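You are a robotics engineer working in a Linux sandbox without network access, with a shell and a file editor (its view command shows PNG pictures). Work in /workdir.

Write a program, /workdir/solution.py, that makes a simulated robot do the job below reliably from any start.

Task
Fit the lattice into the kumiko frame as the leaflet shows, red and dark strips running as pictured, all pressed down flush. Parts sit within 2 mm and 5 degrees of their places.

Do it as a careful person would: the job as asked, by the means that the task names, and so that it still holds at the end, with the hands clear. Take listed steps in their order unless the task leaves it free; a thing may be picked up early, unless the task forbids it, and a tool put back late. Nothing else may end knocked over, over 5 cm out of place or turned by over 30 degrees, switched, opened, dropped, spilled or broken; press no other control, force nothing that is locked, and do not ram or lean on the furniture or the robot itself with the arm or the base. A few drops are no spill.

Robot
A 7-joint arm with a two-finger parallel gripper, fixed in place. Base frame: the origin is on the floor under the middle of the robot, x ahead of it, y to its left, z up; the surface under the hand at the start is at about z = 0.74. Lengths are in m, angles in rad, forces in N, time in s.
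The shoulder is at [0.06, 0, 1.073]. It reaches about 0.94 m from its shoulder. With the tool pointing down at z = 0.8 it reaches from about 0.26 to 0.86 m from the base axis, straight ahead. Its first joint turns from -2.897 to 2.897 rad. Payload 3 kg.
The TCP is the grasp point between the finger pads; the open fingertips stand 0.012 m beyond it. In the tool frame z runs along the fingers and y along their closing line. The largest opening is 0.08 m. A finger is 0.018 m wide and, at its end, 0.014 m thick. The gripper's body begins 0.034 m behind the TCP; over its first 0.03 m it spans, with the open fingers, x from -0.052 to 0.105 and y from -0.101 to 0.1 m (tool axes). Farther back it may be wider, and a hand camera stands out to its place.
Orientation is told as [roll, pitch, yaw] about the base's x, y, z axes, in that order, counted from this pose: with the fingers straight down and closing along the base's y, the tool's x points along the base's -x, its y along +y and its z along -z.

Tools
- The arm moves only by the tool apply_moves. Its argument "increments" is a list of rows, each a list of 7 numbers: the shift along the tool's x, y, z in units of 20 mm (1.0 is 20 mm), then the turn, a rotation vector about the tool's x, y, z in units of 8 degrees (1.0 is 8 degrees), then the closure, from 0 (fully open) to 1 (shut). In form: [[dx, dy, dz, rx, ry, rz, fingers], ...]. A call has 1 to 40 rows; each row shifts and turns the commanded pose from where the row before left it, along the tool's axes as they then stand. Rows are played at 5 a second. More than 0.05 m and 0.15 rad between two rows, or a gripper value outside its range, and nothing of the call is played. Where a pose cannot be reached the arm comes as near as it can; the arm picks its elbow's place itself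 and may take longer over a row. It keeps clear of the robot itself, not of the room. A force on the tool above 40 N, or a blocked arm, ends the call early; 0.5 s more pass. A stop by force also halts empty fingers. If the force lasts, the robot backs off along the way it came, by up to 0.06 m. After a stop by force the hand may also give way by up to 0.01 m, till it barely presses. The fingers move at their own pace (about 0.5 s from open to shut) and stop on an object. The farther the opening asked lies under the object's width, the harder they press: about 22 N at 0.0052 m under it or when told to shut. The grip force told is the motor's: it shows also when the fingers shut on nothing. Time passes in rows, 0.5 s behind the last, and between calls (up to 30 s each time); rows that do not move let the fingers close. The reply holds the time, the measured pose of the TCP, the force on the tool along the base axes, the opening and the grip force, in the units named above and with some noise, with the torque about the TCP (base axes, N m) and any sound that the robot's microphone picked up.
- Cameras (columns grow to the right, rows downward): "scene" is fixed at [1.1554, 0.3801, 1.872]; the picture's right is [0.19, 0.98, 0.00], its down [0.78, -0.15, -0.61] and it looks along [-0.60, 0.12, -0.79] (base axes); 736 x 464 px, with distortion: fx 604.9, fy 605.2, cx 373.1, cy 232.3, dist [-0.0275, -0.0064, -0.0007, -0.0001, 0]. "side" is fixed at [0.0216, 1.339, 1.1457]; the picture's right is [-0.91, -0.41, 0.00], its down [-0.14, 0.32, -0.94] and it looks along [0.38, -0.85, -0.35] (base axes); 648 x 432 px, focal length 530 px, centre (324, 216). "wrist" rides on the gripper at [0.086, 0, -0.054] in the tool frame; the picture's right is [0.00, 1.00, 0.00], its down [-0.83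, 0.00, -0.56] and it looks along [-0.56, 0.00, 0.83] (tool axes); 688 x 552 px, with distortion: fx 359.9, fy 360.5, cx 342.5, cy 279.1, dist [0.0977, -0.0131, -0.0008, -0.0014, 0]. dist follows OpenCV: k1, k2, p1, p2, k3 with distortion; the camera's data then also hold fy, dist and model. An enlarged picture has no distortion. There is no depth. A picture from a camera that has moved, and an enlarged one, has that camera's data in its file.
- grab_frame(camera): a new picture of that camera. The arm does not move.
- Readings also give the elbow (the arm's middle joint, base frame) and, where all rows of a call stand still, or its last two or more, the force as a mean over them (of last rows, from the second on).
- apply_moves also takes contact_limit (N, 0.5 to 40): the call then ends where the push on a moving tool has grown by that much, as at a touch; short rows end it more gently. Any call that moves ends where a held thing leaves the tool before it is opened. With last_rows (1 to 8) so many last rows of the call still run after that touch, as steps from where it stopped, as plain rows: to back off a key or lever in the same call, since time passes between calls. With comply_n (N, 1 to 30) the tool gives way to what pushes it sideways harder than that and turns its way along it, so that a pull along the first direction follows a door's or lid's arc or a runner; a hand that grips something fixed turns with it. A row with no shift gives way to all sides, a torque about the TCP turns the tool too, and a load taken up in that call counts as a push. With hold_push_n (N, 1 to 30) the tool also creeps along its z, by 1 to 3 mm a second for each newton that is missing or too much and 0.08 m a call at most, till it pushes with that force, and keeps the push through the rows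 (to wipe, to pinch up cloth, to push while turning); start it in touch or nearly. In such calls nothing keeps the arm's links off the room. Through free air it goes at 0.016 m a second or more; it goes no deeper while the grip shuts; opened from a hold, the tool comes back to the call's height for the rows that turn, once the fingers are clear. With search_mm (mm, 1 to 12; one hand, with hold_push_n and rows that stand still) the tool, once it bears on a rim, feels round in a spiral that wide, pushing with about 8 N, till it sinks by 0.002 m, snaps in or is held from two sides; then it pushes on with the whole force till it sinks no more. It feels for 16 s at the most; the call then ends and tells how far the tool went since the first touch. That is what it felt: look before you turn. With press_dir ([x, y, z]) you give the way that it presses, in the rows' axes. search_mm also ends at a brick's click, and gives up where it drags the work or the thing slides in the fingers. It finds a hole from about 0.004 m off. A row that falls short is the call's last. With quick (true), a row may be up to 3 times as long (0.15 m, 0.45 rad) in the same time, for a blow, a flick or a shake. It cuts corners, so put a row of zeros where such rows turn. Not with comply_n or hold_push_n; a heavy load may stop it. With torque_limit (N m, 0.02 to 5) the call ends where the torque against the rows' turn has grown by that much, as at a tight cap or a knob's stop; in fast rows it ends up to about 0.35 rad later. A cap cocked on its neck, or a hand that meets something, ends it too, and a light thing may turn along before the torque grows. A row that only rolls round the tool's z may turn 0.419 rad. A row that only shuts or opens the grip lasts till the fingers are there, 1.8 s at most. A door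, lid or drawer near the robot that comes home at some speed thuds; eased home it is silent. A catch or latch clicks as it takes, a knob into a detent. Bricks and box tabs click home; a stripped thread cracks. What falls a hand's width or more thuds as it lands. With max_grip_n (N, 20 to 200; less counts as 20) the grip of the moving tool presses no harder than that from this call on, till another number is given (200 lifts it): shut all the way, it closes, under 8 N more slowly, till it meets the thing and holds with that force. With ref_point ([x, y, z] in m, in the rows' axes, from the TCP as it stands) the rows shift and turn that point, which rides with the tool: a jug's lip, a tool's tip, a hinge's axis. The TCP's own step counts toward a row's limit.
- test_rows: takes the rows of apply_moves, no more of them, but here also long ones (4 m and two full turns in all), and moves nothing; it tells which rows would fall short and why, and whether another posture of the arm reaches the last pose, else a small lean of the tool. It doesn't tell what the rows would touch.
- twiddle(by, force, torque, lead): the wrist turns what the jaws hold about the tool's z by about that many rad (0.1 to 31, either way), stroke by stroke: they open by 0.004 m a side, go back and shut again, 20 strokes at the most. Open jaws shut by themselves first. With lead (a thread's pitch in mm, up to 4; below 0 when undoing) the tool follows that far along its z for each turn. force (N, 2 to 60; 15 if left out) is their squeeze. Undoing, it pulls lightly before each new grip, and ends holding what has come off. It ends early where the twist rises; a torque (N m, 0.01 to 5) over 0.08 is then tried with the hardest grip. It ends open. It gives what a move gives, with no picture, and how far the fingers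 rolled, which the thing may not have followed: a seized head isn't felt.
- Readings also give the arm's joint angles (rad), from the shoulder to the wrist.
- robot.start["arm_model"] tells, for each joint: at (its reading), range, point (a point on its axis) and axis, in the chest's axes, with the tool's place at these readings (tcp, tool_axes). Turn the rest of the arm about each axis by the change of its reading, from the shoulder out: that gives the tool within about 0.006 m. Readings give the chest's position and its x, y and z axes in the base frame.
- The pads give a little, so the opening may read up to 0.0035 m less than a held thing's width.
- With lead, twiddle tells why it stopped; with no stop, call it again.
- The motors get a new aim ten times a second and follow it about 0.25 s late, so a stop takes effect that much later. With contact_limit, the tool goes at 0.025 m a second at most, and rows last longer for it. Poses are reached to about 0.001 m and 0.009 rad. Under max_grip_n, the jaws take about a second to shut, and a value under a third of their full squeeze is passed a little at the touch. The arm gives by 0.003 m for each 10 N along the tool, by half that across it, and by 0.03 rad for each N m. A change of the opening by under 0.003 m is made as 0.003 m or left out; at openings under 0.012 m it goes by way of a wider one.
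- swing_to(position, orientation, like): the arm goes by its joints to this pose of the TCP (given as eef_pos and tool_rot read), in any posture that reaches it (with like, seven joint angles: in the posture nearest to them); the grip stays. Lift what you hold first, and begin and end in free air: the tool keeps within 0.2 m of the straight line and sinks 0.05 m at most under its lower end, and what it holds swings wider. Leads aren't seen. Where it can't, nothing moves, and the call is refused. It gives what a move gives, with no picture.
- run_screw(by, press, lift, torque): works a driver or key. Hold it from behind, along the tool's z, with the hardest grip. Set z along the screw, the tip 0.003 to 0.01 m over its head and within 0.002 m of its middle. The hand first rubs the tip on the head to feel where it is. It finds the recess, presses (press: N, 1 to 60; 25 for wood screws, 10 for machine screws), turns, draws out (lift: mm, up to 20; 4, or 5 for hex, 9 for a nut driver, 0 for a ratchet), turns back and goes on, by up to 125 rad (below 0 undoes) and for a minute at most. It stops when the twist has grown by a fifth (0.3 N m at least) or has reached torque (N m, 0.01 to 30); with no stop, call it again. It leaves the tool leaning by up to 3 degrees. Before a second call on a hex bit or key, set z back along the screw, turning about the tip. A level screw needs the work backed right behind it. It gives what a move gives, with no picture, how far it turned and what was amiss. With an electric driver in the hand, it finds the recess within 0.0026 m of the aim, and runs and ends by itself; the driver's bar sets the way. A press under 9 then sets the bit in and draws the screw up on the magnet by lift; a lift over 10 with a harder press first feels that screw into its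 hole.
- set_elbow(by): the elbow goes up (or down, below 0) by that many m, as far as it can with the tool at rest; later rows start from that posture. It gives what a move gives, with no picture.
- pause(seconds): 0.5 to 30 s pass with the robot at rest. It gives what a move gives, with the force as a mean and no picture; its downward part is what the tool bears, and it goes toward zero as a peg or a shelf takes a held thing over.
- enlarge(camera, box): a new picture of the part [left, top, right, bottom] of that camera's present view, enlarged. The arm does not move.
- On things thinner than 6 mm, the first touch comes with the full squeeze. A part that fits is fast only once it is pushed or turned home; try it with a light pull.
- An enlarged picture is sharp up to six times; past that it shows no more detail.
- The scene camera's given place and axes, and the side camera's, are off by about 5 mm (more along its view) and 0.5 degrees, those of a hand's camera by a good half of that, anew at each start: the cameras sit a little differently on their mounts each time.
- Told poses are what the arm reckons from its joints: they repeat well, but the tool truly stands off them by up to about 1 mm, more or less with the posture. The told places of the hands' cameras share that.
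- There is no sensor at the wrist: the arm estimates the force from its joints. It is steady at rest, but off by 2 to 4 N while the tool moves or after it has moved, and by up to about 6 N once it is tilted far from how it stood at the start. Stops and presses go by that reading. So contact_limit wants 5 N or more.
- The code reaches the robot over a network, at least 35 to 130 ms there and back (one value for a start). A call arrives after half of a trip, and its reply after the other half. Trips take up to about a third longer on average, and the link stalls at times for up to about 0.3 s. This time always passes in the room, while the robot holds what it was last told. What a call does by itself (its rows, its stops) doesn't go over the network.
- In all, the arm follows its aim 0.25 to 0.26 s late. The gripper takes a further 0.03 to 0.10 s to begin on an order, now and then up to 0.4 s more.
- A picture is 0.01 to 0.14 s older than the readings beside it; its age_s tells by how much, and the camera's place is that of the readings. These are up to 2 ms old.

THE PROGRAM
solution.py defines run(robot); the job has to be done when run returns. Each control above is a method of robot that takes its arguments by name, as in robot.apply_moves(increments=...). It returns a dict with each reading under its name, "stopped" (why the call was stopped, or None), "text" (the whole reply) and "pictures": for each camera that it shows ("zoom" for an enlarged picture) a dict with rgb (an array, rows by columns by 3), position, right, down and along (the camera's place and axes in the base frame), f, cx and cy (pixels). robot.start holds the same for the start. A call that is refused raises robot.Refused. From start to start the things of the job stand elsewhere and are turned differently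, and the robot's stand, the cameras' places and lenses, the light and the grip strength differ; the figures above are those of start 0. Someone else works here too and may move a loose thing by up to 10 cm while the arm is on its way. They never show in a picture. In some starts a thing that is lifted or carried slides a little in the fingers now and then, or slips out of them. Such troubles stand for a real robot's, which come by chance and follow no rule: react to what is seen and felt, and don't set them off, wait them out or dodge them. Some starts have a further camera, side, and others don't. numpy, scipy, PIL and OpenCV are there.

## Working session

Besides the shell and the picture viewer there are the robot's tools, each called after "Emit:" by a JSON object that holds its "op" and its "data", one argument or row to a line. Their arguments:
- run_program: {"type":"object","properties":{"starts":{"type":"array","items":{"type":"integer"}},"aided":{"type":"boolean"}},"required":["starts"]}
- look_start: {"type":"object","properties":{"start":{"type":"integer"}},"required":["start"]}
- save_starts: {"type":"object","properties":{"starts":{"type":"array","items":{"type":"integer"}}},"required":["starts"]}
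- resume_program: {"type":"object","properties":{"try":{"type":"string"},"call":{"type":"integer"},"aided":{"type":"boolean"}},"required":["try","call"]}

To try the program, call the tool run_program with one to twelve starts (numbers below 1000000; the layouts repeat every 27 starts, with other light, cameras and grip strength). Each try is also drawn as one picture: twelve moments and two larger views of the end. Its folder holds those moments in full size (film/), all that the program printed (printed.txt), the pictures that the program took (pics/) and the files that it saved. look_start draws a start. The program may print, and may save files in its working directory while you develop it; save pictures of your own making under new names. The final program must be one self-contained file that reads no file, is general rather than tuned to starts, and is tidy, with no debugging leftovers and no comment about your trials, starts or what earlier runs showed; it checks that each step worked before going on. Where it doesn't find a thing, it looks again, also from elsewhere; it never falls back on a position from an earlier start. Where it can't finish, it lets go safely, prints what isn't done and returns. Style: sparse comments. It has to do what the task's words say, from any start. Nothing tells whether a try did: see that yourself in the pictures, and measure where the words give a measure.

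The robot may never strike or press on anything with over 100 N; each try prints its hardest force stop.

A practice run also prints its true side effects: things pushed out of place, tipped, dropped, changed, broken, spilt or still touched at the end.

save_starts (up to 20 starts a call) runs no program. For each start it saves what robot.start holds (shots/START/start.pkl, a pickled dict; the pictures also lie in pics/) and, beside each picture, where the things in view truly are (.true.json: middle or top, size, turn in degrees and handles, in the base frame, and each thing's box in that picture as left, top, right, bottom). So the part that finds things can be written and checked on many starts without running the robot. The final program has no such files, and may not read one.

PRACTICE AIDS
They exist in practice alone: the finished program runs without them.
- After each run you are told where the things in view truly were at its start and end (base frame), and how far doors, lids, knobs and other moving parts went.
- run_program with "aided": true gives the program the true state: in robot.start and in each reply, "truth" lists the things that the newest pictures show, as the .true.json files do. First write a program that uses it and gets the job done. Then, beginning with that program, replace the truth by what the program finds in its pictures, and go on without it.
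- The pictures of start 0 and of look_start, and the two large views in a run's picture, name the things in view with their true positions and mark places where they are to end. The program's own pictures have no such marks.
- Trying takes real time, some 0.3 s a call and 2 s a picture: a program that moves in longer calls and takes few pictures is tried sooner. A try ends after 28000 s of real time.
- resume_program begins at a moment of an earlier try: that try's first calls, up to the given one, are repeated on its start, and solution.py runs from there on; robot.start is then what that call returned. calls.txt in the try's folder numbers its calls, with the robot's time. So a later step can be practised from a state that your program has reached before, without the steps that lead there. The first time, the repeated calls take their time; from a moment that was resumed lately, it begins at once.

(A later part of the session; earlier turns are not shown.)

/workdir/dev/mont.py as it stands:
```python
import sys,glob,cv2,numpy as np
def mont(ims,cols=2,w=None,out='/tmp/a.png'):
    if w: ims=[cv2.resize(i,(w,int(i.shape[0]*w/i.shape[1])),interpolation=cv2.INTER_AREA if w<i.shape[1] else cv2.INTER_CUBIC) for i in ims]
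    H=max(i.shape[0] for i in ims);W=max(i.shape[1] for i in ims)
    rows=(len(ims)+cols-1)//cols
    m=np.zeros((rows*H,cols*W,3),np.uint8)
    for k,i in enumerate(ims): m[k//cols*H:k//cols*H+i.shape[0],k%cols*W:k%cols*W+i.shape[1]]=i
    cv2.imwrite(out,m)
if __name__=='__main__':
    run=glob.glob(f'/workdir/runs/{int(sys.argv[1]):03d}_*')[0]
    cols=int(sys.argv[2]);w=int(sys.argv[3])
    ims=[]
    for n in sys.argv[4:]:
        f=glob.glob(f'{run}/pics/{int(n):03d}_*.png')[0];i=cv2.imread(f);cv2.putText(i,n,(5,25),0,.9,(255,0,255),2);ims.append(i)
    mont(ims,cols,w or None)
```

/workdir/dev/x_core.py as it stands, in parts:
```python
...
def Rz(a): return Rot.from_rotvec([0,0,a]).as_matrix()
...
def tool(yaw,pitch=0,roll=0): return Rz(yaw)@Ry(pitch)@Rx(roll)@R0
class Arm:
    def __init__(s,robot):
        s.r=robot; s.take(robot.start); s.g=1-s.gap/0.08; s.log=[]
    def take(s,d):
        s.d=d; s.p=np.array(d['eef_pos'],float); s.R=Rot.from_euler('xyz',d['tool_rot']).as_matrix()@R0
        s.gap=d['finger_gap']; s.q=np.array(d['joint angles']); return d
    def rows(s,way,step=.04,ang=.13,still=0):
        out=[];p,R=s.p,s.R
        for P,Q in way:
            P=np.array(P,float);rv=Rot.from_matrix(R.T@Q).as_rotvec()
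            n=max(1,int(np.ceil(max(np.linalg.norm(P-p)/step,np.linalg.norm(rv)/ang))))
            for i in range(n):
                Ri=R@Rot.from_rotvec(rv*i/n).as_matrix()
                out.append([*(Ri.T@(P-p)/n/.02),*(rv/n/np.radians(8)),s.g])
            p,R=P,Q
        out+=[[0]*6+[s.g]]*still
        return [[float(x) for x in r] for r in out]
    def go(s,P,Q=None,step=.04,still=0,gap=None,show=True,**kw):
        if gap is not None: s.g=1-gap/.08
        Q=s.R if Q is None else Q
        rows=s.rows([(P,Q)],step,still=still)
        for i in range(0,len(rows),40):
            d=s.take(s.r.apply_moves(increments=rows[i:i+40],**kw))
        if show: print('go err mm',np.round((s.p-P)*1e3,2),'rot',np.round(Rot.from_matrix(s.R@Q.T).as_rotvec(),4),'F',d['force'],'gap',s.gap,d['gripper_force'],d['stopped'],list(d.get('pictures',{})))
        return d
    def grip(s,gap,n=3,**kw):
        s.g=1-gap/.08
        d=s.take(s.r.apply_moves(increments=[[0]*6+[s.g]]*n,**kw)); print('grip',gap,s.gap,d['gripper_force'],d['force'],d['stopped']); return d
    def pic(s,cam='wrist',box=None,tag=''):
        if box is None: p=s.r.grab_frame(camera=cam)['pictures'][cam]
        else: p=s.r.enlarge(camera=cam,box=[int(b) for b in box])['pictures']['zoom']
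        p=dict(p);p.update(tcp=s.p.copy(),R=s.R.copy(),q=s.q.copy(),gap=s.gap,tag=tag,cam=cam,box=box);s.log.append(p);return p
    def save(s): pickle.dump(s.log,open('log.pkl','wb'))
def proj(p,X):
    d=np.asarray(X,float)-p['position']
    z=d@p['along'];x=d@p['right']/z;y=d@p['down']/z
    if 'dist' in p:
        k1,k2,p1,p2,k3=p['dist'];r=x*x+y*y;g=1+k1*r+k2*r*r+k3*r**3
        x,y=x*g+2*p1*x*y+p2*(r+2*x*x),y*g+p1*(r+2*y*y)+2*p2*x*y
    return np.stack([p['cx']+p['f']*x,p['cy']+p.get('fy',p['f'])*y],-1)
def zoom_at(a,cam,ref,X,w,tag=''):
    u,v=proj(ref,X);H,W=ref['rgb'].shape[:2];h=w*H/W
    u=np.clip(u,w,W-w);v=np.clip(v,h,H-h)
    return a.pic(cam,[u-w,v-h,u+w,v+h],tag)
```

View /tmp/a.png

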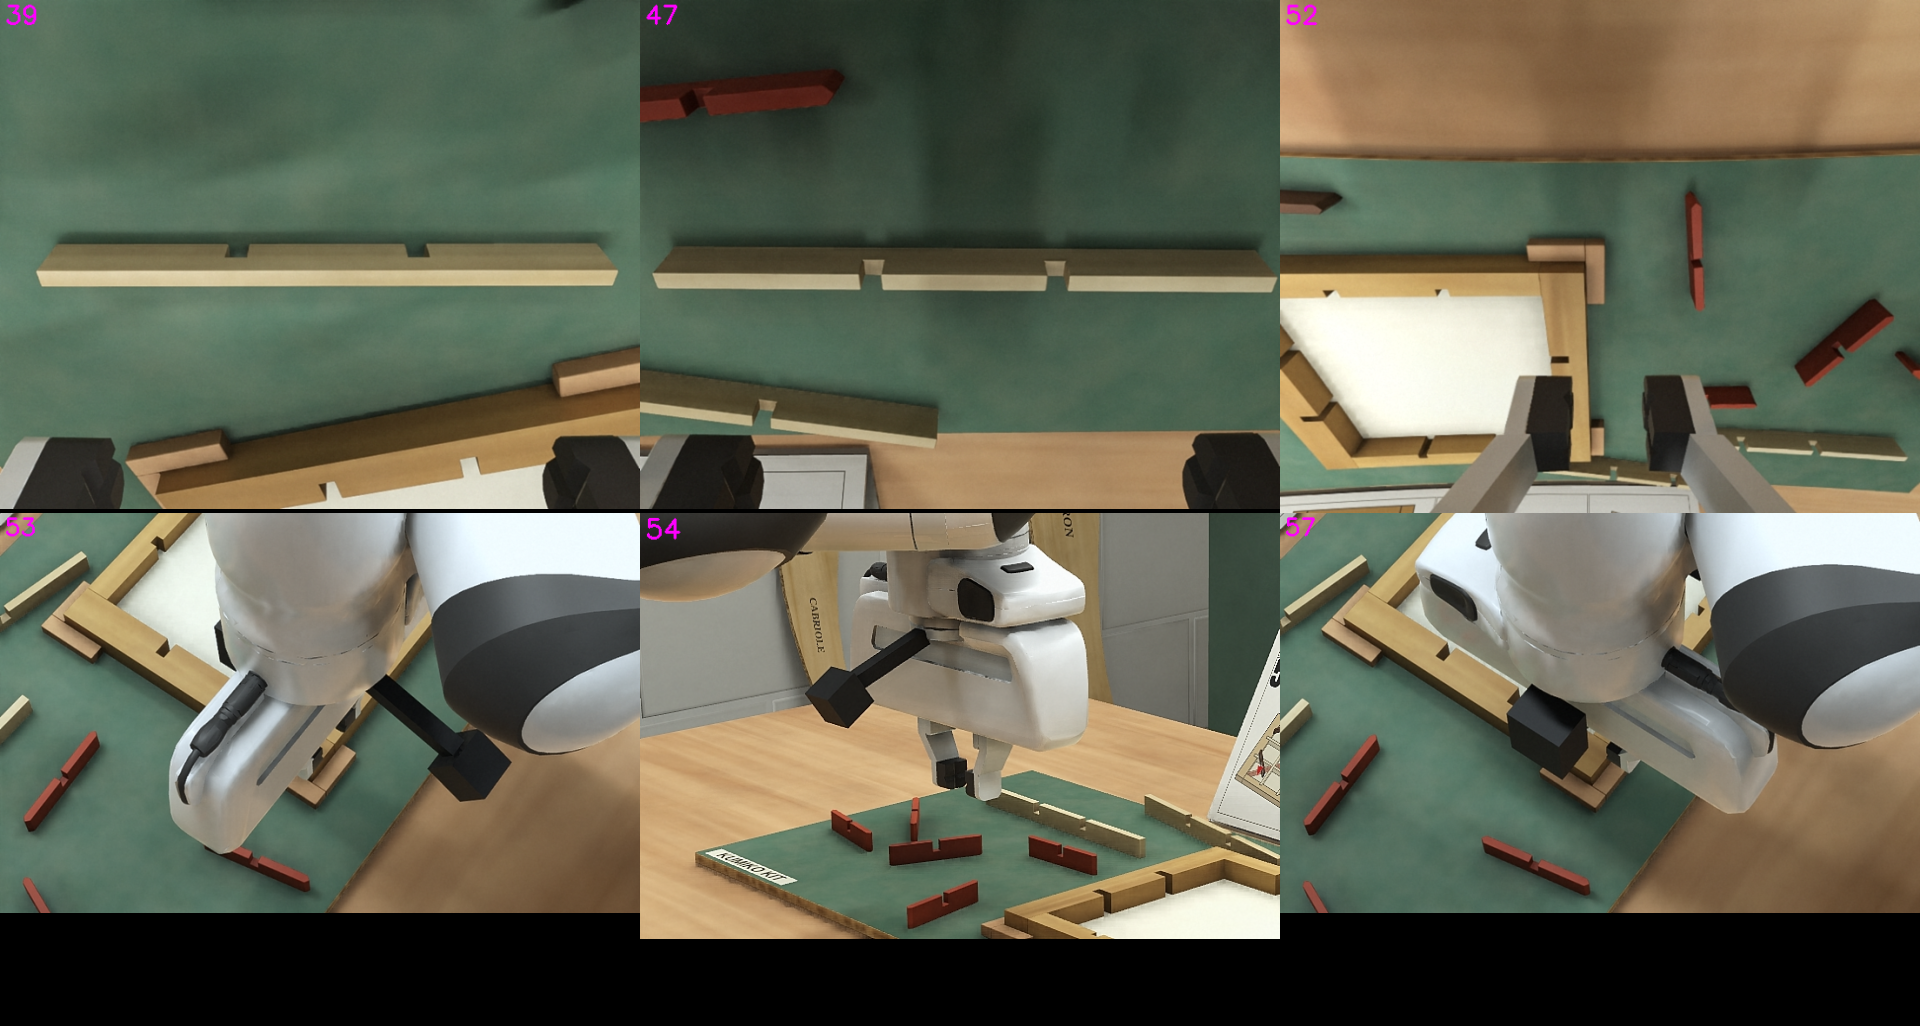

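```bash
cd /workdir/dev; cat > fitframe.py <<'E'
import pickle,sys,numpy as np,cv2
from x_core import *
from scipy.optimize import least_squares
from scipy.ndimage import map_coordinates
L=pickle.load(open('../runs/004_start19/log.pkl','rb'))[:11]
def edges(g):
    a,b,ia,ib,s1,s2,w1,w2,d1,d2,h=g
    E=[]
    for sx in (-1,1):
        E.append([(sx*a,-b*.6,0),(sx*a,b*.6,0)]);E.append([(-a*.6,sx*b,0),(a*.6,sx*b,0)])
        for lo,hi in ((-.078,-.034),(-.022,.022),(.034,.078)):
            E.append([(sx*ia,lo,0),(sx*ia,hi,0)]);E.append([(lo,sx*ib,0),(hi,sx*ib,0)])
        for sy in (-1,1):
            for k in (-1,1):
                E.append([(sx*.082,sy*s1+k*w1/2,0),(sx*.092,sy*s1+k*w1/2,0)])
                E.append([(sy*s2+k*w2/2,sx*.082,0),(sy*s2+k*w2/2,sx*.085,0)])
            E.append([(sx*d1,sy*s1-.002,0),(sx*d1,sy*s1+.002,0)])
            E.append([(sy*s2-.002,sx*d2,0),(sy*s2+.002,sx*d2,0)])
    return np.array(E)
def cam(p,c):
    q=dict(p);A=np.stack([p['right'],p['down'],p['along']],1)
    A2=A@Rot.from_rotvec(c[3:6]).as_matrix();q['position']=p['position']+A@c[:3]
    q['right'],q['down'],q['along']=A2.T;return q
def pts(x,n=8):
    E=edges(x[10:21]);t=np.linspace(0,1,n)[None,:,None]
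    P=E[:,:1]*(1-t)+E[:,1:]*t
    D=(E[:,1:]-E[:,:1])+0*P
    R=Rz(x[3]);return P.reshape(-1,3)@R.T+x[:3],D.reshape(-1,3)@R.T
x=np.r_[.665,-.115,.767,-np.pi/2,np.zeros(6),.105,.097,.081,.081,.028,.028,.0066,.0066,.0935,.0865,.015]
for it,rad in enumerate([3,2,1.5,1,.7,.5,.5]):
    obs=[]
    for k,p in enumerate(L):
        if it<2 and p['box'] is not None: continue
        q=cam(p,x[4:10]);P,D=pts(x);u=proj(q,P);d=proj(q,P+D*1e-2)-u;d/=np.linalg.norm(d,axis=1)[:,None];n=np.c_[-d[:,1],d[:,0]]
        r=max(2,rad*1e-3*p['f']/.2);s=np.linspace(-r,r,41)
        im=cv2.GaussianBlur(p['rgb'].astype(np.float32),(0,0),.8)
        U=(u[:,None]+s[None,:,None]*n[:,None]).astype(np.float32)
        f=lambda U:cv2.remap(im,U[...,0],U[...,1],cv2.INTER_CUBIC)
        G=np.linalg.norm(f(U+.7*n[:,None].astype(np.float32))-f(U-.7*n[:,None].astype(np.float32)),axis=2)
        j=G.argmax(1);ok=(j>0)&(j<40)&(G.max(1)>12)&(u[:,0]>5)&(u[:,0]<im.shape[1]-5)&(u[:,1]>5)&(u[:,1]<im.shape[0]-5)
        obs.append((p,ok,u+s[j][:,None]*n,n))
    def res(x):
        P,_=pts(x);out=[]
        for p,ok,m,n in obs: out.append((((proj(cam(p,x[4:10]),P)-m)*n).sum(1))[ok]*.2/p['f']*1e3)
        return np.r_[np.concatenate(out),(x[10:21]-x0[10:21])*(1e5 if it<3 else 10),x[4:7]*30,x[7:10]*15]
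    x0=x.copy();r=least_squares(res,x,loss='cauchy',f_scale=max(.1,rad/6),x_scale=1e-3);x=r.x
    print(np.round(x*1e3,2),np.median(abs(r.fun)))
for p,ok,m,n in obs:
    P,_=pts(x);e=((proj(cam(p,x[4:10]),P)-m)*n).sum(1)[ok]*.2/p['f']*1e3;print(p['box'],ok.sum(),np.median(abs(e)).round(3))
for p in L:
    A=np.stack([p['right'],p['down'],p['along']],1)
    print((p['R'].T@(p['position']-p['tcp'])).round(4),(p['R'].T@p['along']).round(4),(p['R'].T@p['right']).round(4),p['f'],p['cx'],p['cy'])
E
python3 fitframe.py
```

```text
[ 6.65330e+02 -1.15800e+02  7.64310e+02 -1.62082e+03 -2.18000e+00
 -4.35000e+00  4.90000e-01 -1.17200e+01  7.13000e+00  5.74700e+01
  1.05000e+02  9.70000e+01  8.10000e+01  8.10000e+01  2.80000e+01
  2.80000e+01  6.60000e+00  6.60000e+00  9.35000e+01  8.65000e+01
  1.50000e+01] 0.7230524463026191
[ 6.65450e+02 -1.16120e+02  7.64200e+02 -1.61783e+03 -4.21000e+00
 -5.29000e+00  3.40000e-01 -1.49100e+01  1.52800e+01  6.08500e+01
  1.05000e+02  9.70000e+01  8.10000e+01  8.10000e+01  2.80000e+01
  2.80000e+01  6.60000e+00  6.60000e+00  9.35000e+01  8.65000e+01
  1.50000e+01] 0.4209420657509102
[ 6.65560e+02 -1.16160e+02  7.65240e+02 -1.62485e+03 -4.80000e+00
 -4.05000e+00 -5.90000e-01 -1.08300e+01  1.61400e+01  7.45100e+01
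  1.05000e+02  9.70000e+01  8.10000e+01  8.10000e+01  2.80000e+01
  2.80000e+01  6.60000e+00  6.60000e+00  9.35000e+01  8.65000e+01
  1.50000e+01] 0.3809273290863346
[  665.36  -116.35   765.58 -1634.67    -2.69    -3.36     4.48    -8.29
     6.84    81.42   102.53    94.69    78.76    79.12    26.98    26.85
     6.39     6.52    90.92    84.09    15.  ] 0.24991835641666058
[ 6.6530e+02 -1.1642e+02  7.6550e+02 -1.6264e+03 -8.3000e-01 -3.6000e+00
  5.0900e+00 -9.1700e+00 -2.9000e-01  6.6840e+01  1.0232e+02  9.4510e+01
  7.8530e+01  7.8890e+01  2.6580e+01  2.6300e+01  6.3500e+00  6.6100e+00
  9.0730e+01  8.3950e+01  1.5000e+01] 0.22499248930150126
[ 6.65330e+02 -1.16500e+02  7.65980e+02 -1.61781e+03  1.34000e+00
 -2.03000e+00  1.45000e+00 -2.50000e+00 -8.97000e+00  5.35900e+01
  1.04080e+02  9.61100e+01  7.97300e+01  8.02300e+01  2.66000e+01
  2.60000e+01  6.60000e+00  6.68000e+00  9.22200e+01  8.53400e+01
  1.50000e+01] 0.18201785692723707
[ 6.65240e+02 -1.16570e+02  7.65770e+02 -1.61597e+03  3.48000e+00
 -1.62000e+00 -1.87000e+00  4.00000e-01 -1.72400e+01  4.59900e+01
  1.05910e+02  9.78200e+01  8.11400e+01  8.16500e+01  2.67400e+01
  2.60400e+01  6.72000e+00  6.73000e+00  9.38100e+01  8.70200e+01
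  1.50000e+01] 0.14665197666199406
None 210 0.141
[np.float64(270.98003154577145), np.float64(94.24133335441863), np.float64(410.98003154577145), np.float64(206.56691474976745)] 21 0.099
[np.float64(155.57456348960923), np.float64(219.0593781159396), np.float64(295.5745634896092), np.float64(331.38495951128846)] 40 0.06
[np.float64(386.5376343083491), np.float64(218.65587614114648), np.float64(526.5376343083491), np.float64(330.9814575364953)] 8 0.096
[np.float64(271.44380064159344), np.float64(342.4953252337675), np.float64(411.44380064159344), np.float64(454.8209066291164)] 14 0.755
None 173 0.165
[np.float64(253.65512935510077), np.float64(304.0794084501435), np.float64(433.65512935510077), np.float64(448.4980131013063)] 9 0.399
None 161 0.136
[np.float64(254.2179143358975), np.float64(305.227301602605), np.float64(434.2179143358975), np.float64(449.6459062537678)] 15 0.129
None 164 0.187
[np.float64(326.20063091124575), np.float64(284.8968010395416), np.float64(506.20063091124575), np.float64(429.3154056907044)] 7 0.621
[ 0.0856 -0.0003 -0.0546] [-5.626e-01 -6.000e-04  8.268e-01] [-9.e-04  1.e+00  1.e-04] 359.9 342.5 279.1
[ 0.0856 -0.0003 -0.0545] [-5.625e-01 -6.000e-04  8.268e-01] [-0.001  1.     0.   ] 1783.1 355.8 899.9
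[ 0.0856 -0.0003 -0.0545] [-5.624e-01 -6.000e-04  8.269e-01] [-0.001  1.     0.   ] 1771.4 909.7 293.7
[ 0.0857 -0.0003 -0.0544] [-5.624e-01 -6.000e-04  8.269e-01] [-0.001  1.     0.   ] 1769.0 -204.1 298.6
[ 0.0856 -0.0003 -0.0545] [-5.623e-01 -6.000e-04  8.269e-01] [-0.001  1.    -0.   ] 1779.2 350.7 -303.4
[ 0.0858 -0.0004 -0.0542] [-0.5636 -0.0013  0.8261] [-0.001   1.      0.0011] 359.9 342.5 279.1
[ 0.0856 -0.0005 -0.0543] [-0.5634 -0.0013  0.8262] [-9.0e-04  1.0e+00  1.1e-03] 1384.2 341.7 -91.9
[ 0.0863 -0.0005 -0.0538] [-5.614e-01 -7.000e-04  8.275e-01] [-1.6e-03  1.0e+00 -2.0e-04] 359.9 342.5 279.1
[ 0.0865 -0.0002 -0.0537] [-0.5612 -0.0013  0.8276] [-2.8e-03  1.0e+00 -3.0e-04] 1384.2 337.8 -95.7
[ 0.0861  0.0008 -0.0541] [-5.628e-01  1.000e-04  8.266e-01] [-3.e-04  1.e+00 -2.e-04] 359.9 342.5 279.1
[ 0.0859  0.0007 -0.0541] [-0.5627  0.      0.8266] [-3.e-04  1.e+00 -2.e-04] 1383.6 66.5 -18.8
```

```bash
cd /workdir/dev; cat > /tmp/b.py <<'E'
import sys;sys.path.insert(0,'/workdir/dev')
from x_core import *
from mont import mont
L=pickle.load(open('../runs/004_start19/log.pkl','rb'))
out=[]
for k in (0,5,7,9):
    p=L[k]
    g=np.arange(-110,110,.3333)*1e-3
    U,V=np.meshgrid(g,g)
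    q=proj(p,np.stack([.665-V,-.115-U,0*U+.767],-1)).astype(np.float32)
    im=cv2.remap(p['rgb'],q[...,0],q[...,1],cv2.INTER_CUBIC)[:,:,::-1].copy()
    for v in (-105,-97,-81,-28,28,81,97,105):
        i=int(round((v+110)*3));im[i,::3]=(255,0,255);im[::3,i]=(255,0,255)
    out.append(im)
mont(out,2)
E
python3 /tmp/b.py
```

```text
(no output)
```

View /tmp/a.png

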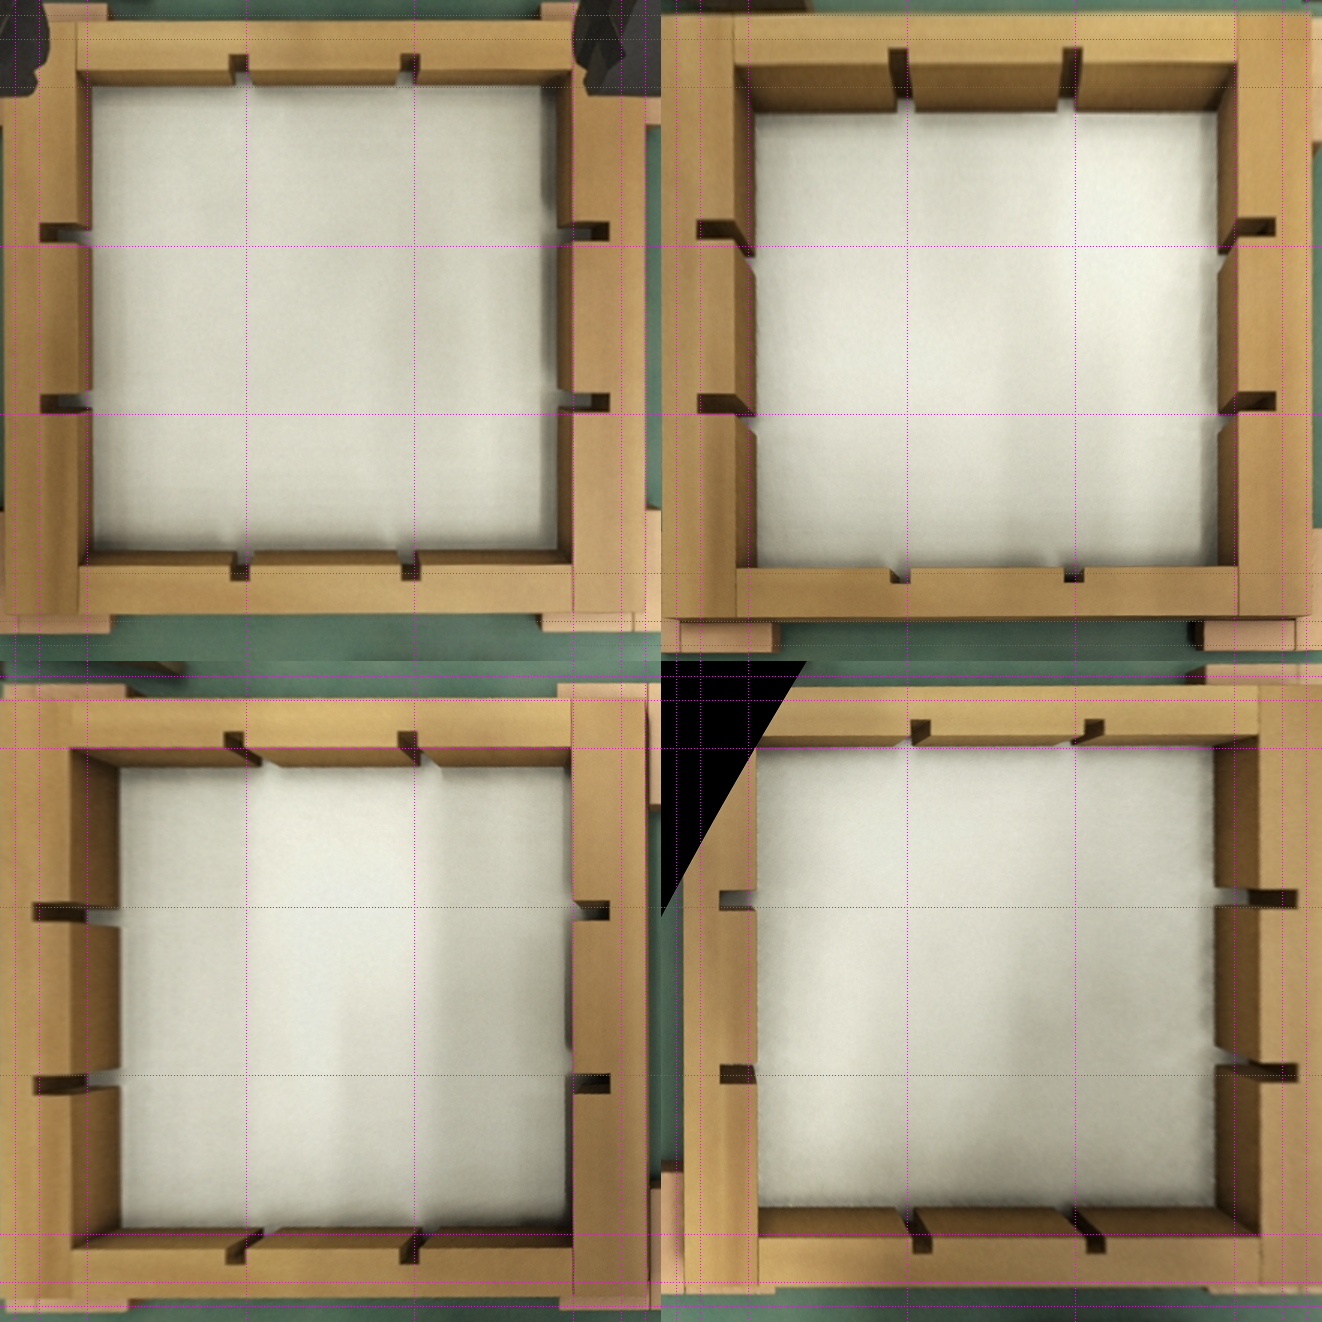

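```bash
cd /workdir/dev; cat > e2.py <<'E'
def run(robot):
    a=Arm(robot)
    T=robot.start['truth']
    P=np.array([.6,.05,.85]);R=tool(.3)
    a.go(P,R)
    d=robot.grab_frame(camera='wrist');print([k for k in d],d['text'][:300])
    def rep(tag,d):
        a.take(d);print(tag,d['clock'],np.round((a.p-P)*1e3,2),np.round(Rot.from_matrix(a.R@R.T).as_rotvec()*1e3,1),a.q)
    for i in range(3): rep('pause',robot.pause(seconds=.5))
    for i in range(2): rep('zero',robot.apply_moves(increments=[[0]*7]*2))
    for i in range(5): a.go(P,R)
    for i in range(6): rep('x+.3',robot.apply_moves(increments=[[.015,0,0,0,0,0,0]]))
    for i in range(6): rep('y+.3',robot.apply_moves(increments=[[0,.015,0,0,0,0,0]]))
    for i in range(6): rep('y-.3',robot.apply_moves(increments=[[0,-.015,0,0,0,0,0]]))
    for i in range(6): rep('rz+2',robot.apply_moves(increments=[[0,0,0,0,0,.0143,0]]))
    for i in range(6): rep('z+1',robot.apply_moves(increments=[[0,0,.05,0,0,0,0]]))
    for i in range(4): rep('z-1',robot.apply_moves(increments=[[0,0,-.05,0,0,0,0]]))
    for i in range(3):
        a.go(P+[.05,.05,.05],tool(0),show=False);a.go(P+[0,0,.01],R,show=False);a.go(P,R,step=.002)
    p=a.pic()
    a.pic('wrist',[100,380,240,500])
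    a.go(P,R,gap=.012,still=3);a.pic('wrist',[270,380,410,500])
    a.go(P,R,gap=.0,still=3);a.pic('wrist',[270,380,410,500])
    a.go([.55,0,.9],tool(-.3),gap=.04,still=2)
    zoom_at(a,'side',robot.start['pictures']['side'],a.p,50)
    for name in ('long lattice bar','red padauk strip'):
        t=min([t for t in T if t['name']==name],key=lambda t:t['centre'][0]);X=np.array(t['centre']);y=(np.radians(t['yaw'])+np.pi/2-.3)%np.pi-np.pi/2+.3
        a.go([*X[:2],.85],tool(y),gap=.03)
        a.go([*X[:2],.7565+.012+.02],tool(y));a.pic()
        a.go([*X[:2],.7565+.012],tool(y),step=.005);a.pic()
        a.grip(0,5)
        a.go([*X[:2],.80],step=.01);a.pic();a.pic('wrist',[250,340,436,490])
        a.go([*X[:2],.7565+.012],tool(y),step=.005)
        a.grip(.03);a.go([*X[:2],.85])
    a.save()
E
cat x_core.py e2.py > ../solution.py
```

```text
(no output)
```

Emit:
{"op": "run_program", "data": {
  "starts": [19],
  "aided": true
}}

```text
start 19: the program ran to its end; ended at 82 s after 87 calls; force stops 0; side effects: none; picture: runs/005_start19/film.png
truly, at the start (base frame, m): long lattice bar middle [0.802, 0.037, 0.756], turned 78.0 degrees; short lattice bar middle [0.666, -0.303, 0.756], turned -16.0 degrees; long lattice bar middle [0.745, 0.14, 0.756], turned -91.0 degrees; short lattice bar middle [0.739, -0.446, 0.756], turned 74.0 degrees; red padauk strip middle [0.69, 0.075, 0.756], turned -86.0 degrees; dark walnut strip middle [0.557, -0.365, 0.756], turned 5.0 degrees; red padauk strip middle [0.666, 0.219, 0.756], turned 52.0 degrees; dark walnut strip middle [0.523, -0.427, 0.756], turned 65.0 degrees; red padauk strip middle [0.615, 0.229, 0.756], turned -101.0 degrees; dark walnut strip middle [0.533, -0.163, 0.756],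 turned -92.0 degrees; red padauk strip middle [0.564, 0.05, 0.756], turned -169.0 degrees; dark walnut strip middle [0.666, -0.5, 0.756], turned -43.0 degrees; red padauk strip middle [0.632, 0.148, 0.756], turned 159.0 degrees; dark walnut strip middle [0.644, -0.392, 0.756], turned 163.0 degrees; oak kumiko frame middle [0.665, -0.115, 0.758], turned -90.0 degrees; kumiko kit board middle [0.675, -0.115, 0.748], turned -90.0 degrees
truly, at the end (base frame, m): long lattice bar middle [0.802, 0.037, 0.756], turned 78.0 degrees; short lattice bar middle [0.666, -0.303, 0.756], turned -16.0 degrees; long lattice bar middle [0.745, 0.14, 0.756], turned -91.0 degrees; short lattice bar middle [0.739, -0.446, 0.756], turned 74.0 degrees; red padauk strip middle [0.69, 0.075, 0.756], turned -86.0 degrees; dark walnut strip middle [0.557, -0.365, 0.756], turned 5.0 degrees; red padauk strip middle [0.666, 0.219, 0.756], turned 52.0 degrees; dark walnut strip middle [0.523, -0.427, 0.756], turned 65.0 degrees; red padauk strip middle [0.615, 0.229, 0.756], turned -101.0 degrees; dark walnut strip middle [0.533, -0.163, 0.756], turned -92.0 degrees; red padauk strip middle [0.565, 0.05, 0.756], turned -169.0 degrees; dark walnut strip middle [0.666, -0.5, 0.756], turned -43.0 degrees; red padauk strip middle [0.632, 0.148, 0.756], turned 159.0 degrees; dark walnut strip middle [0.644, -0.392, 0.756], turned 163.0 degrees; oak kumiko frame middle [0.665, -0.115, 0.758], turned -90.0 degrees; kumiko kit board middle [0.675, -0.115, 0.748], turned -90.0 degrees
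 0.201  0.353 -0.103  2.257  0.059  0.531 -0.234]
z+1 33.6 [-1.2 -0.2 -5.1] [ -4.2  -3.4 -13. ] [ 0.201  0.356 -0.103  2.257  0.059  0.529 -0.234]
z+1 34.4 [-1.4 -0.4 -6.2] [ -4.2  -3.4 -13. ] [ 0.201  0.358 -0.103  2.257  0.061  0.527 -0.234]
z-1 35.1 [-1.2 -0.3 -4.9] [ -4.2  -3.4 -13. ] [ 0.201  0.356 -0.103  2.257  0.059  0.529 -0.234]
z-1 35.9 [-1.2 -0.1 -4.2] [ -4.2  -3.4 -13. ] [ 0.201  0.353 -0.103  2.257  0.059  0.532 -0.234]
z-1 36.7 [-1.2 -0.3 -3.1] [ -4.2  -3.4 -13. ] [ 0.201  0.351 -0.103  2.257  0.059  0.534 -0.234]
z-1 37.4 [-1.3 -0.4 -2.1] [ -4.2  -3.4 -13. ] [ 0.201  0.349 -0.103  2.257  0.058  0.536 -0.232]
go err mm [0.  0.  0.1] rot [0.0016 0.0015 0.004 ] F [2.1, 1.0, 1.8] gap 0.08 0.0 None []
go err mm [-0.1  0.3 -0.9] rot [-0.002  -0.0038 -0.    ] F [1.5, 1.0, 0.4] gap 0.08 0.1 None []
go err mm [-0.8  0.6  0.4] rot [ 0.001   0.0035 -0.002 ] F [0.8, 0.5, 0.5] gap 0.08 0.1 None []
go err mm [-0.1 -0.1 -0.3] rot [-0.0067 -0.0021 -0.    ] F [1.2, 0.8, 0.8] gap 0.0121 0.1 None []
go err mm [ 0.4 -0.3  0.1] rot [ 0.001   0.0035 -0.001 ] F [1.0, 0.1, 0.4] gap 0.0 27.3 None []
go err mm [0.  0.1 0.6] rot [ 0.0042 -0.0034  0.002 ] F [0.8, 0.6, -0.1] gap 0.0402 0.0 None []
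go err mm [ 0.9 -1.  -1.3] rot [-0.0029  0.003   0.0017] F [1.0, 0.8, 0.8] gap 0.03 0.1 None []
go err mm [-0.9  0.4 -0.6] rot [-0.002   0.002  -0.0023] F [2.2, 0.1, 1.2] gap 0.03 0.1 None []
go err mm [ 0.  -0.5  0.5] rot [ 0.0029 -0.0031 -0.0013] F [2.5, 1.1, 0.6] gap 0.03 0.1 None []
grip 0 0.0051 34.7 [2.5, 1.1, 0.7] None
go err mm [-0.2  0.7 -0.1] rot [0. 0. 0.] F [0.4, 0.9, 0.2] gap 0.0051 35.0 None []
go err mm [0.7 0.1 0.7] rot [ 0.0029 -0.0051 -0.0014] F [0.3, 1.2, 1.7] gap 0.0051 34.8 None []
grip 0.03 0.03 0.1 [0.7, 0.4, 0.4] None
go err mm [-0.3  0.4 -0.8] rot [0. 0. 0.] F [1.0, -0.1, 0.1] gap 0.03 0.0 None []
go err mm [ 0.4 -0.7  0.8] rot [ 0.0082 -0.0055 -0.003 ] F [1.2, 1.4, 0.6] gap 0.03 0.1 None []
go err mm [-0.4 -0.5 -0.6] rot [-0.0035  0.0024  0.007 ] F [0.9, 1.1, 0.9] gap 0.03 0.1 None []
go err mm [-0.1  0.   0.4] rot [-0.0047  0.0032 -0.002 ] F [0.9, 1.4, 1.6] gap 0.03 0.0 None []
grip 0 0.0043 35.3 [0.7, 1.9, 3.7] None
go err mm [-0.5  0.8 -1.5] rot [ 0.0014 -0.0018 -0.001 ] F [1.3, 0.4, -0.8] gap 0.0043 35.1 None []
go err mm [ 0.5 -0.1  1.3] rot [ 0.0004 -0.002  -0.002 ] F [0.5, 1.2, 2.3] gap 0.0043 35.1 None []
grip 0.03 0.0304 0.1 [0.8, 1.1, 0.4] None
go err mm [0.5 0.  0. ] rot [-0.002  -0.0004 -0.002 ] F [0.7, -0.1, -0.3] gap 0.0304 0.0 None []
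```

```bash
cd /workdir; cat runs/005*/printed.txt; ls runs/005*/pics/*.png | xargs -n1 basename | tr '\n' ' '
```

```text
go err mm [-0.6  0.5 -0.3] rot [0.0007 0.0044 0.006 ] F [0.1, -0.2, -0.2] gap 0.08 0.1 None []
['stopped', 'text', 'taken', 'truth', 'pictures'] taken
pause 3.3 [-0.4  0.1 -0.1] [1.9 0.6 4. ] [ 0.194  0.346 -0.096  2.251  0.068  0.548 -0.258]
pause 4.4 [-0.4  0.1 -0.1] [1.9 0.6 4. ] [ 0.194  0.346 -0.096  2.251  0.066  0.548 -0.258]
pause 5.4 [-0.4  0.1 -0.1] [1.9 0.6 4. ] [ 0.194  0.346 -0.096  2.251  0.066  0.548 -0.258]
zero 6.4 [-0.4  0.1 -0.1] [1.9 0.6 4. ] [ 0.194  0.346 -0.096  2.251  0.066  0.548 -0.258]
zero 7.3 [-0.4  0.1 -0.1] [1.9 0.6 4. ] [ 0.194  0.346 -0.096  2.251  0.066  0.548 -0.258]
go err mm [-0.2 -0.4 -0.2] rot [ 0.0013  0.0025 -0.007 ] F [-0.1, 0.7, 0.4] gap 0.08 0.1 None []
go err mm [0.3 0.3 0.3] rot [-0.0061 -0.004   0.004 ] F [0.5, 0.5, 0.7] gap 0.08 0.1 None []
go err mm [-0.2 -0.1  0. ] rot [0.0013 0.0025 0.004 ] F [0.8, 0.4, 1.0] gap 0.08 0.0 None []
go err mm [-0.2 -0.1  0.1] rot [ 0.0013  0.0025 -0.005 ] F [0.6, 0.3, 1.0] gap 0.08 0.0 None []
go err mm [0.6 0.8 0.1] rot [ 0.0013  0.0025 -0.005 ] F [0.7, 0.2, 0.8] gap 0.08 0.0 None []
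x+.3 11.9 [0.6 0.7 0. ] [ 1.3  2.5 -5. ] [ 0.194  0.349 -0.098  2.248  0.068  0.55  -0.25 ]
x+.3 12.7 [-0.4  0.   0. ] [ 1.9  0.6 -5. ] [ 0.194  0.347 -0.098  2.251  0.068  0.548 -0.251]
x+.3 13.4 [-0.3  0.1  0. ] [ 1.3  2.5 -5. ] [ 0.194  0.347 -0.098  2.25   0.068  0.548 -0.251]
x+.3 14.3 [-0.4  0.1  0. ] [ 1.3  2.5 -5. ] [ 0.194  0.347 -0.098  2.25   0.068  0.548 -0.251]
x+.3 15.1 [-1.2 -0.5  0. ] [ 1.9  0.6 -5. ] [ 0.194  0.344 -0.098  2.253  0.068  0.546 -0.251]
x+.3 15.8 [-1.2 -0.5  0. ] [ 1.3  2.5 -5. ] [ 0.194  0.346 -0.098  2.253  0.068  0.548 -0.251]
y+.3 16.6 [-1.2 -0.5  0. ] [ 1.3  2.5 -5. ] [ 0.194  0.346 -0.098  2.253  0.068  0.548 -0.251]
y+.3 17.4 [-1.2 -0.5  0. ] [ 1.3  2.5 -5. ] [ 0.194  0.346 -0.098  2.253  0.068  0.548 -0.251]
y+.3 18.1 [-1.7  0.3  0.1] [ 1.9  0.6 -5. ] [ 0.195  0.344 -0.098  2.255  0.068  0.546 -0.25 ]
y+.3 18.9 [-1.7  0.2  0.1] [ 1.3  2.5 -5. ] [ 0.195  0.344 -0.098  2.255  0.068  0.546 -0.25 ]
y+.3 19.7 [-1.7  0.3  0.1] [ 1.3  2.5 -5. ] [ 0.195  0.344 -0.098  2.255  0.068  0.546 -0.25 ]
y+.3 20.4 [-1.5  1.8  0. ] [ 1.3  2.5 -5. ] [ 0.197  0.344 -0.098  2.255  0.066  0.546 -0.246]
y-.3 21.2 [-0.8  1.  -0.1] [ 1.3  2.5 -5. ] [ 0.195  0.346 -0.098  2.253  0.068  0.548 -0.25 ]
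y-.3 22.0 [-0.8  1.  -0.1] [ 1.3  2.5 -5. ] [ 0.195  0.346 -0.098  2.253  0.068  0.548 -0.25 ]
y-.3 22.8 [-0.8  1.   0. ] [ 1.3  2.5 -5. ] [ 0.195  0.346 -0.098  2.253  0.068  0.548 -0.25 ]
y-.3 23.6 [-1.3 -0.4 -0.3] [ 1.3  2.5 -5. ] [ 0.194  0.346 -0.098  2.253  0.068  0.546 -0.251]
y-.3 24.4 [-1.3 -0.3 -0.3] [ 1.3  2.5 -5. ] [ 0.194  0.346 -0.098  2.253  0.068  0.546 -0.251]
y-.3 25.1 [-1.3 -0.3 -0.3] [ 1.3  2.5 -5. ] [ 0.194  0.346 -0.098  2.253  0.068  0.546 -0.251]
rz+2 25.9 [-1.3 -0.3 -0.3] [ 1.3  2.5 -5. ] [ 0.194  0.346 -0.098  2.253  0.068  0.546 -0.251]
rz+2 26.7 [-1.3 -0.3 -0.3] [ 1.3  2.5 -5. ] [ 0.194  0.346 -0.098  2.253  0.068  0.546 -0.251]
rz+2 27.4 [-1.3 -0.3 -0.3] [ 1.3  2.5 -5. ] [ 0.194  0.346 -0.098  2.253  0.068  0.546 -0.251]
rz+2 28.2 [-1.3 -0.3 -0.3] [ 1.3  2.5 -5. ] [ 0.194  0.346 -0.098  2.253  0.068  0.546 -0.251]
rz+2 29.0 [-1.3 -0.3 -0.3] [ 1.3  2.5 -5. ] [ 0.194  0.346 -0.098  2.253  0.068  0.546 -0.251]
rz+2 29.8 [-1.3 -0.4 -0.2] [ -4.2  -3.4 -13. ] [ 0.201  0.344 -0.105  2.257  0.058  0.539 -0.232]
z+1 30.5 [-1.2 -0.3 -1. ] [ -4.2  -3.4 -13. ] [ 0.201  0.346 -0.105  2.257  0.058  0.538 -0.232]
z+1 31.3 [-1.2 -0.3 -2. ] [ -4.2  -3.4 -13. ] [ 0.201  0.349 -0.103  2.257  0.059  0.536 -0.234]
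z+1 32.1 [-1.2 -0.3 -3.1] [ -4.2  -3.4 -13. ] [ 0.201  0.351 -0.103  2.257  0.059  0.534 -0.234]
z+1 32.8 [-1.1 -0.4 -4. ] [ -4.2  -3.4 -13. ] [ 0.201  0.353 -0.103  2.257  0.059  0.531 -0.234]
z+1 33.6 [-1.2 -0.2 -5.1] [ -4.2  -3.4 -13. ] [ 0.201  0.356 -0.103  2.257  0.059  0.529 -0.234]
z+1 34.4 [-1.4 -0.4 -6.2] [ -4.2  -3.4 -13. ] [ 0.201  0.358 -0.103  2.257  0.061  0.527 -0.234]
z-1 35.1 [-1.2 -0.3 -4.9] [ -4.2  -3.4 -13. ] [ 0.201  0.356 -0.103  2.257  0.059  0.529 -0.234]
z-1 35.9 [-1.2 -0.1 -4.2] [ -4.2  -3.4 -13. ] [ 0.201  0.353 -0.103  2.257  0.059  0.532 -0.234]
z-1 36.7 [-1.2 -0.3 -3.1] [ -4.2  -3.4 -13. ] [ 0.201  0.351 -0.103  2.257  0.059  0.534 -0.234]
z-1 37.4 [-1.3 -0.4 -2.1] [ -4.2  -3.4 -13. ] [ 0.201  0.349 -0.103  2.257  0.058  0.536 -0.232]
go err mm [0.  0.  0.1] rot [0.0016 0.0015 0.004 ] F [2.1, 1.0, 1.8] gap 0.08 0.0 None []
go err mm [-0.1  0.3 -0.9] rot [-0.002  -0.0038 -0.    ] F [1.5, 1.0, 0.4] gap 0.08 0.1 None []
go err mm [-0.8  0.6  0.4] rot [ 0.001   0.0035 -0.002 ] F [0.8, 0.5, 0.5] gap 0.08 0.1 None []
go err mm [-0.1 -0.1 -0.3] rot [-0.0067 -0.0021 -0.    ] F [1.2, 0.8, 0.8] gap 0.0121 0.1 None []
go err mm [ 0.4 -0.3  0.1] rot [ 0.001   0.0035 -0.001 ] F [1.0, 0.1, 0.4] gap 0.0 27.3 None []
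go err mm [0.  0.1 0.6] rot [ 0.0042 -0.0034  0.002 ] F [0.8, 0.6, -0.1] gap 0.0402 0.0 None []
go err mm [ 0.9 -1.  -1.3] rot [-0.0029  0.003   0.0017] F [1.0, 0.8, 0.8] gap 0.03 0.1 None []
go err mm [-0.9  0.4 -0.6] rot [-0.002   0.002  -0.0023] F [2.2, 0.1, 1.2] gap 0.03 0.1 None []
go err mm [ 0.  -0.5  0.5] rot [ 0.0029 -0.0031 -0.0013] F [2.5, 1.1, 0.6] gap 0.03 0.1 None []
grip 0 0.0051 34.7 [2.5, 1.1, 0.7] None
go err mm [-0.2  0.7 -0.1] rot [0. 0. 0.] F [0.4, 0.9, 0.2] gap 0.0051 35.0 None []
go err mm [0.7 0.1 0.7] rot [ 0.0029 -0.0051 -0.0014] F [0.3, 1.2, 1.7] gap 0.0051 34.8 None []
grip 0.03 0.03 0.1 [0.7, 0.4, 0.4] None
go err mm [-0.3  0.4 -0.8] rot [0. 0. 0.] F [1.0, -0.1, 0.1] gap 0.03 0.0 None []
go err mm [ 0.4 -0.7  0.8] rot [ 0.0082 -0.0055 -0.003 ] F [1.2, 1.4, 0.6] gap 0.03 0.1 None []
go err mm [-0.4 -0.5 -0.6] rot [-0.0035  0.0024  0.007 ] F [0.9, 1.1, 0.9] gap 0.03 0.1 None []
go err mm [-0.1  0.   0.4] rot [-0.0047  0.0032 -0.002 ] F [0.9, 1.4, 1.6] gap 0.03 0.0 None []
grip 0 0.0043 35.3 [0.7, 1.9, 3.7] None
go err mm [-0.5  0.8 -1.5] rot [ 0.0014 -0.0018 -0.001 ] F [1.3, 0.4, -0.8] gap 0.0043 35.1 None []
go err mm [ 0.5 -0.1  1.3] rot [ 0.0004 -0.002  -0.002 ] F [0.5, 1.2, 2.3] gap 0.0043 35.1 None []
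grip 0.03 0.0304 0.1 [0.8, 1.1, 0.4] None
go err mm [0.5 0.  0. ] rot [-0.002  -0.0004 -0.002 ] F [0.7, -0.1, -0.3] gap 0.0304 0.0 None []
000_scene.png 000_side.png 000_wrist.png 002_wrist.png 065_wrist.png 066_zoom.png 068_zoom.png 070_zoom.png 072_zoom.png 076_wrist.png 079_wrist.png 082_wrist.png 083_zoom.png 091_wrist.png 093_wrist.png 097_wrist.png 098_zoom.png 
```

```bash
cd /workdir; rm /tmp/a.png; python3 dev/mont.py 5 3 600 66 68 72 82 97 98
cd dev; python3 - <<'E'
s=open('x_core.py').read()
s=s.replace("s.g=1-s.gap/0.08; s.log=[]","s.g=1-s.gap/0.08; s.log=[]; s.P=s.p.copy(); s.Q=s.R.copy()")
s=s.replace("out=[];p,R=s.p,s.R","out=[];p,R=s.P,s.Q")
s=s.replace("        out+=[[0]*6+[s.g]]*still\n","        out+=[[0]*6+[s.g]]*still; s.P,s.Q=p,R\n")
s=s.replace("Q=s.R if Q is None else Q","Q=s.Q if Q is None else Q")
s=s.replace("        if show: print('go","        if d['stopped']: s.P,s.Q=s.p.copy(),s.R.copy()\n        if show: print('go")
open('x_core.py','w').write(s)
E
cat > e3.py <<'E'
def run(robot):
    a=Arm(robot)
    w=robot.start['pictures']['wrist'];am=robot.start['arm_model']
    ax=lambda p:np.stack([p['right'],p['down'],p['along']],1)
    Rs=np.array(am['tool_axes']).T
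    print(Rot.from_matrix(Rs@a.R.T).as_rotvec())
    M=a.R.T@ax(w)
    rng=np.random.default_rng(0)
    def rep(tag):
        p=a.pic('wrist',[0,0,100,80]);R=ax(p)@M.T
        print(tag,np.round((a.p-a.P)*1e3,2),np.round(Rot.from_matrix(R@a.Q.T).as_rotvec()*1e3,1),np.round(R.T@(p['position']-a.p)*1e3,1))
    for st in (.001,.0015,.0022,.003,.005,.01):
        for i in range(4):
            P=np.array([.6,.05,.85])+rng.uniform(-.05,.05,3);R=tool(rng.uniform(-1,1))
            rows=a.rows([(P+[0,0,st*3],R)])+a.rows([(P,R)],step=st*1.001,still=2)
            a.take(robot.apply_moves(increments=rows));rep(st)
    for i in range(8):
        P=a.P+[*rng.uniform(-.0005,.0005,2),0];R=Rz(rng.uniform(-.004,.004))@a.Q
        rows=a.rows([(P+[0,0,.003],R),(P,R)],still=2)
        a.take(robot.apply_moves(increments=rows));rep('hop')
    for i in range(3):
        P=a.P-[0,0,.006]
        rows=a.rows([(P,a.Q)],step=.003001,still=1)
        a.take(robot.apply_moves(increments=rows,contact_limit=8));rep('cl')
E
cat x_core.py e3.py > ../solution.py
```

```text
(no output)
```

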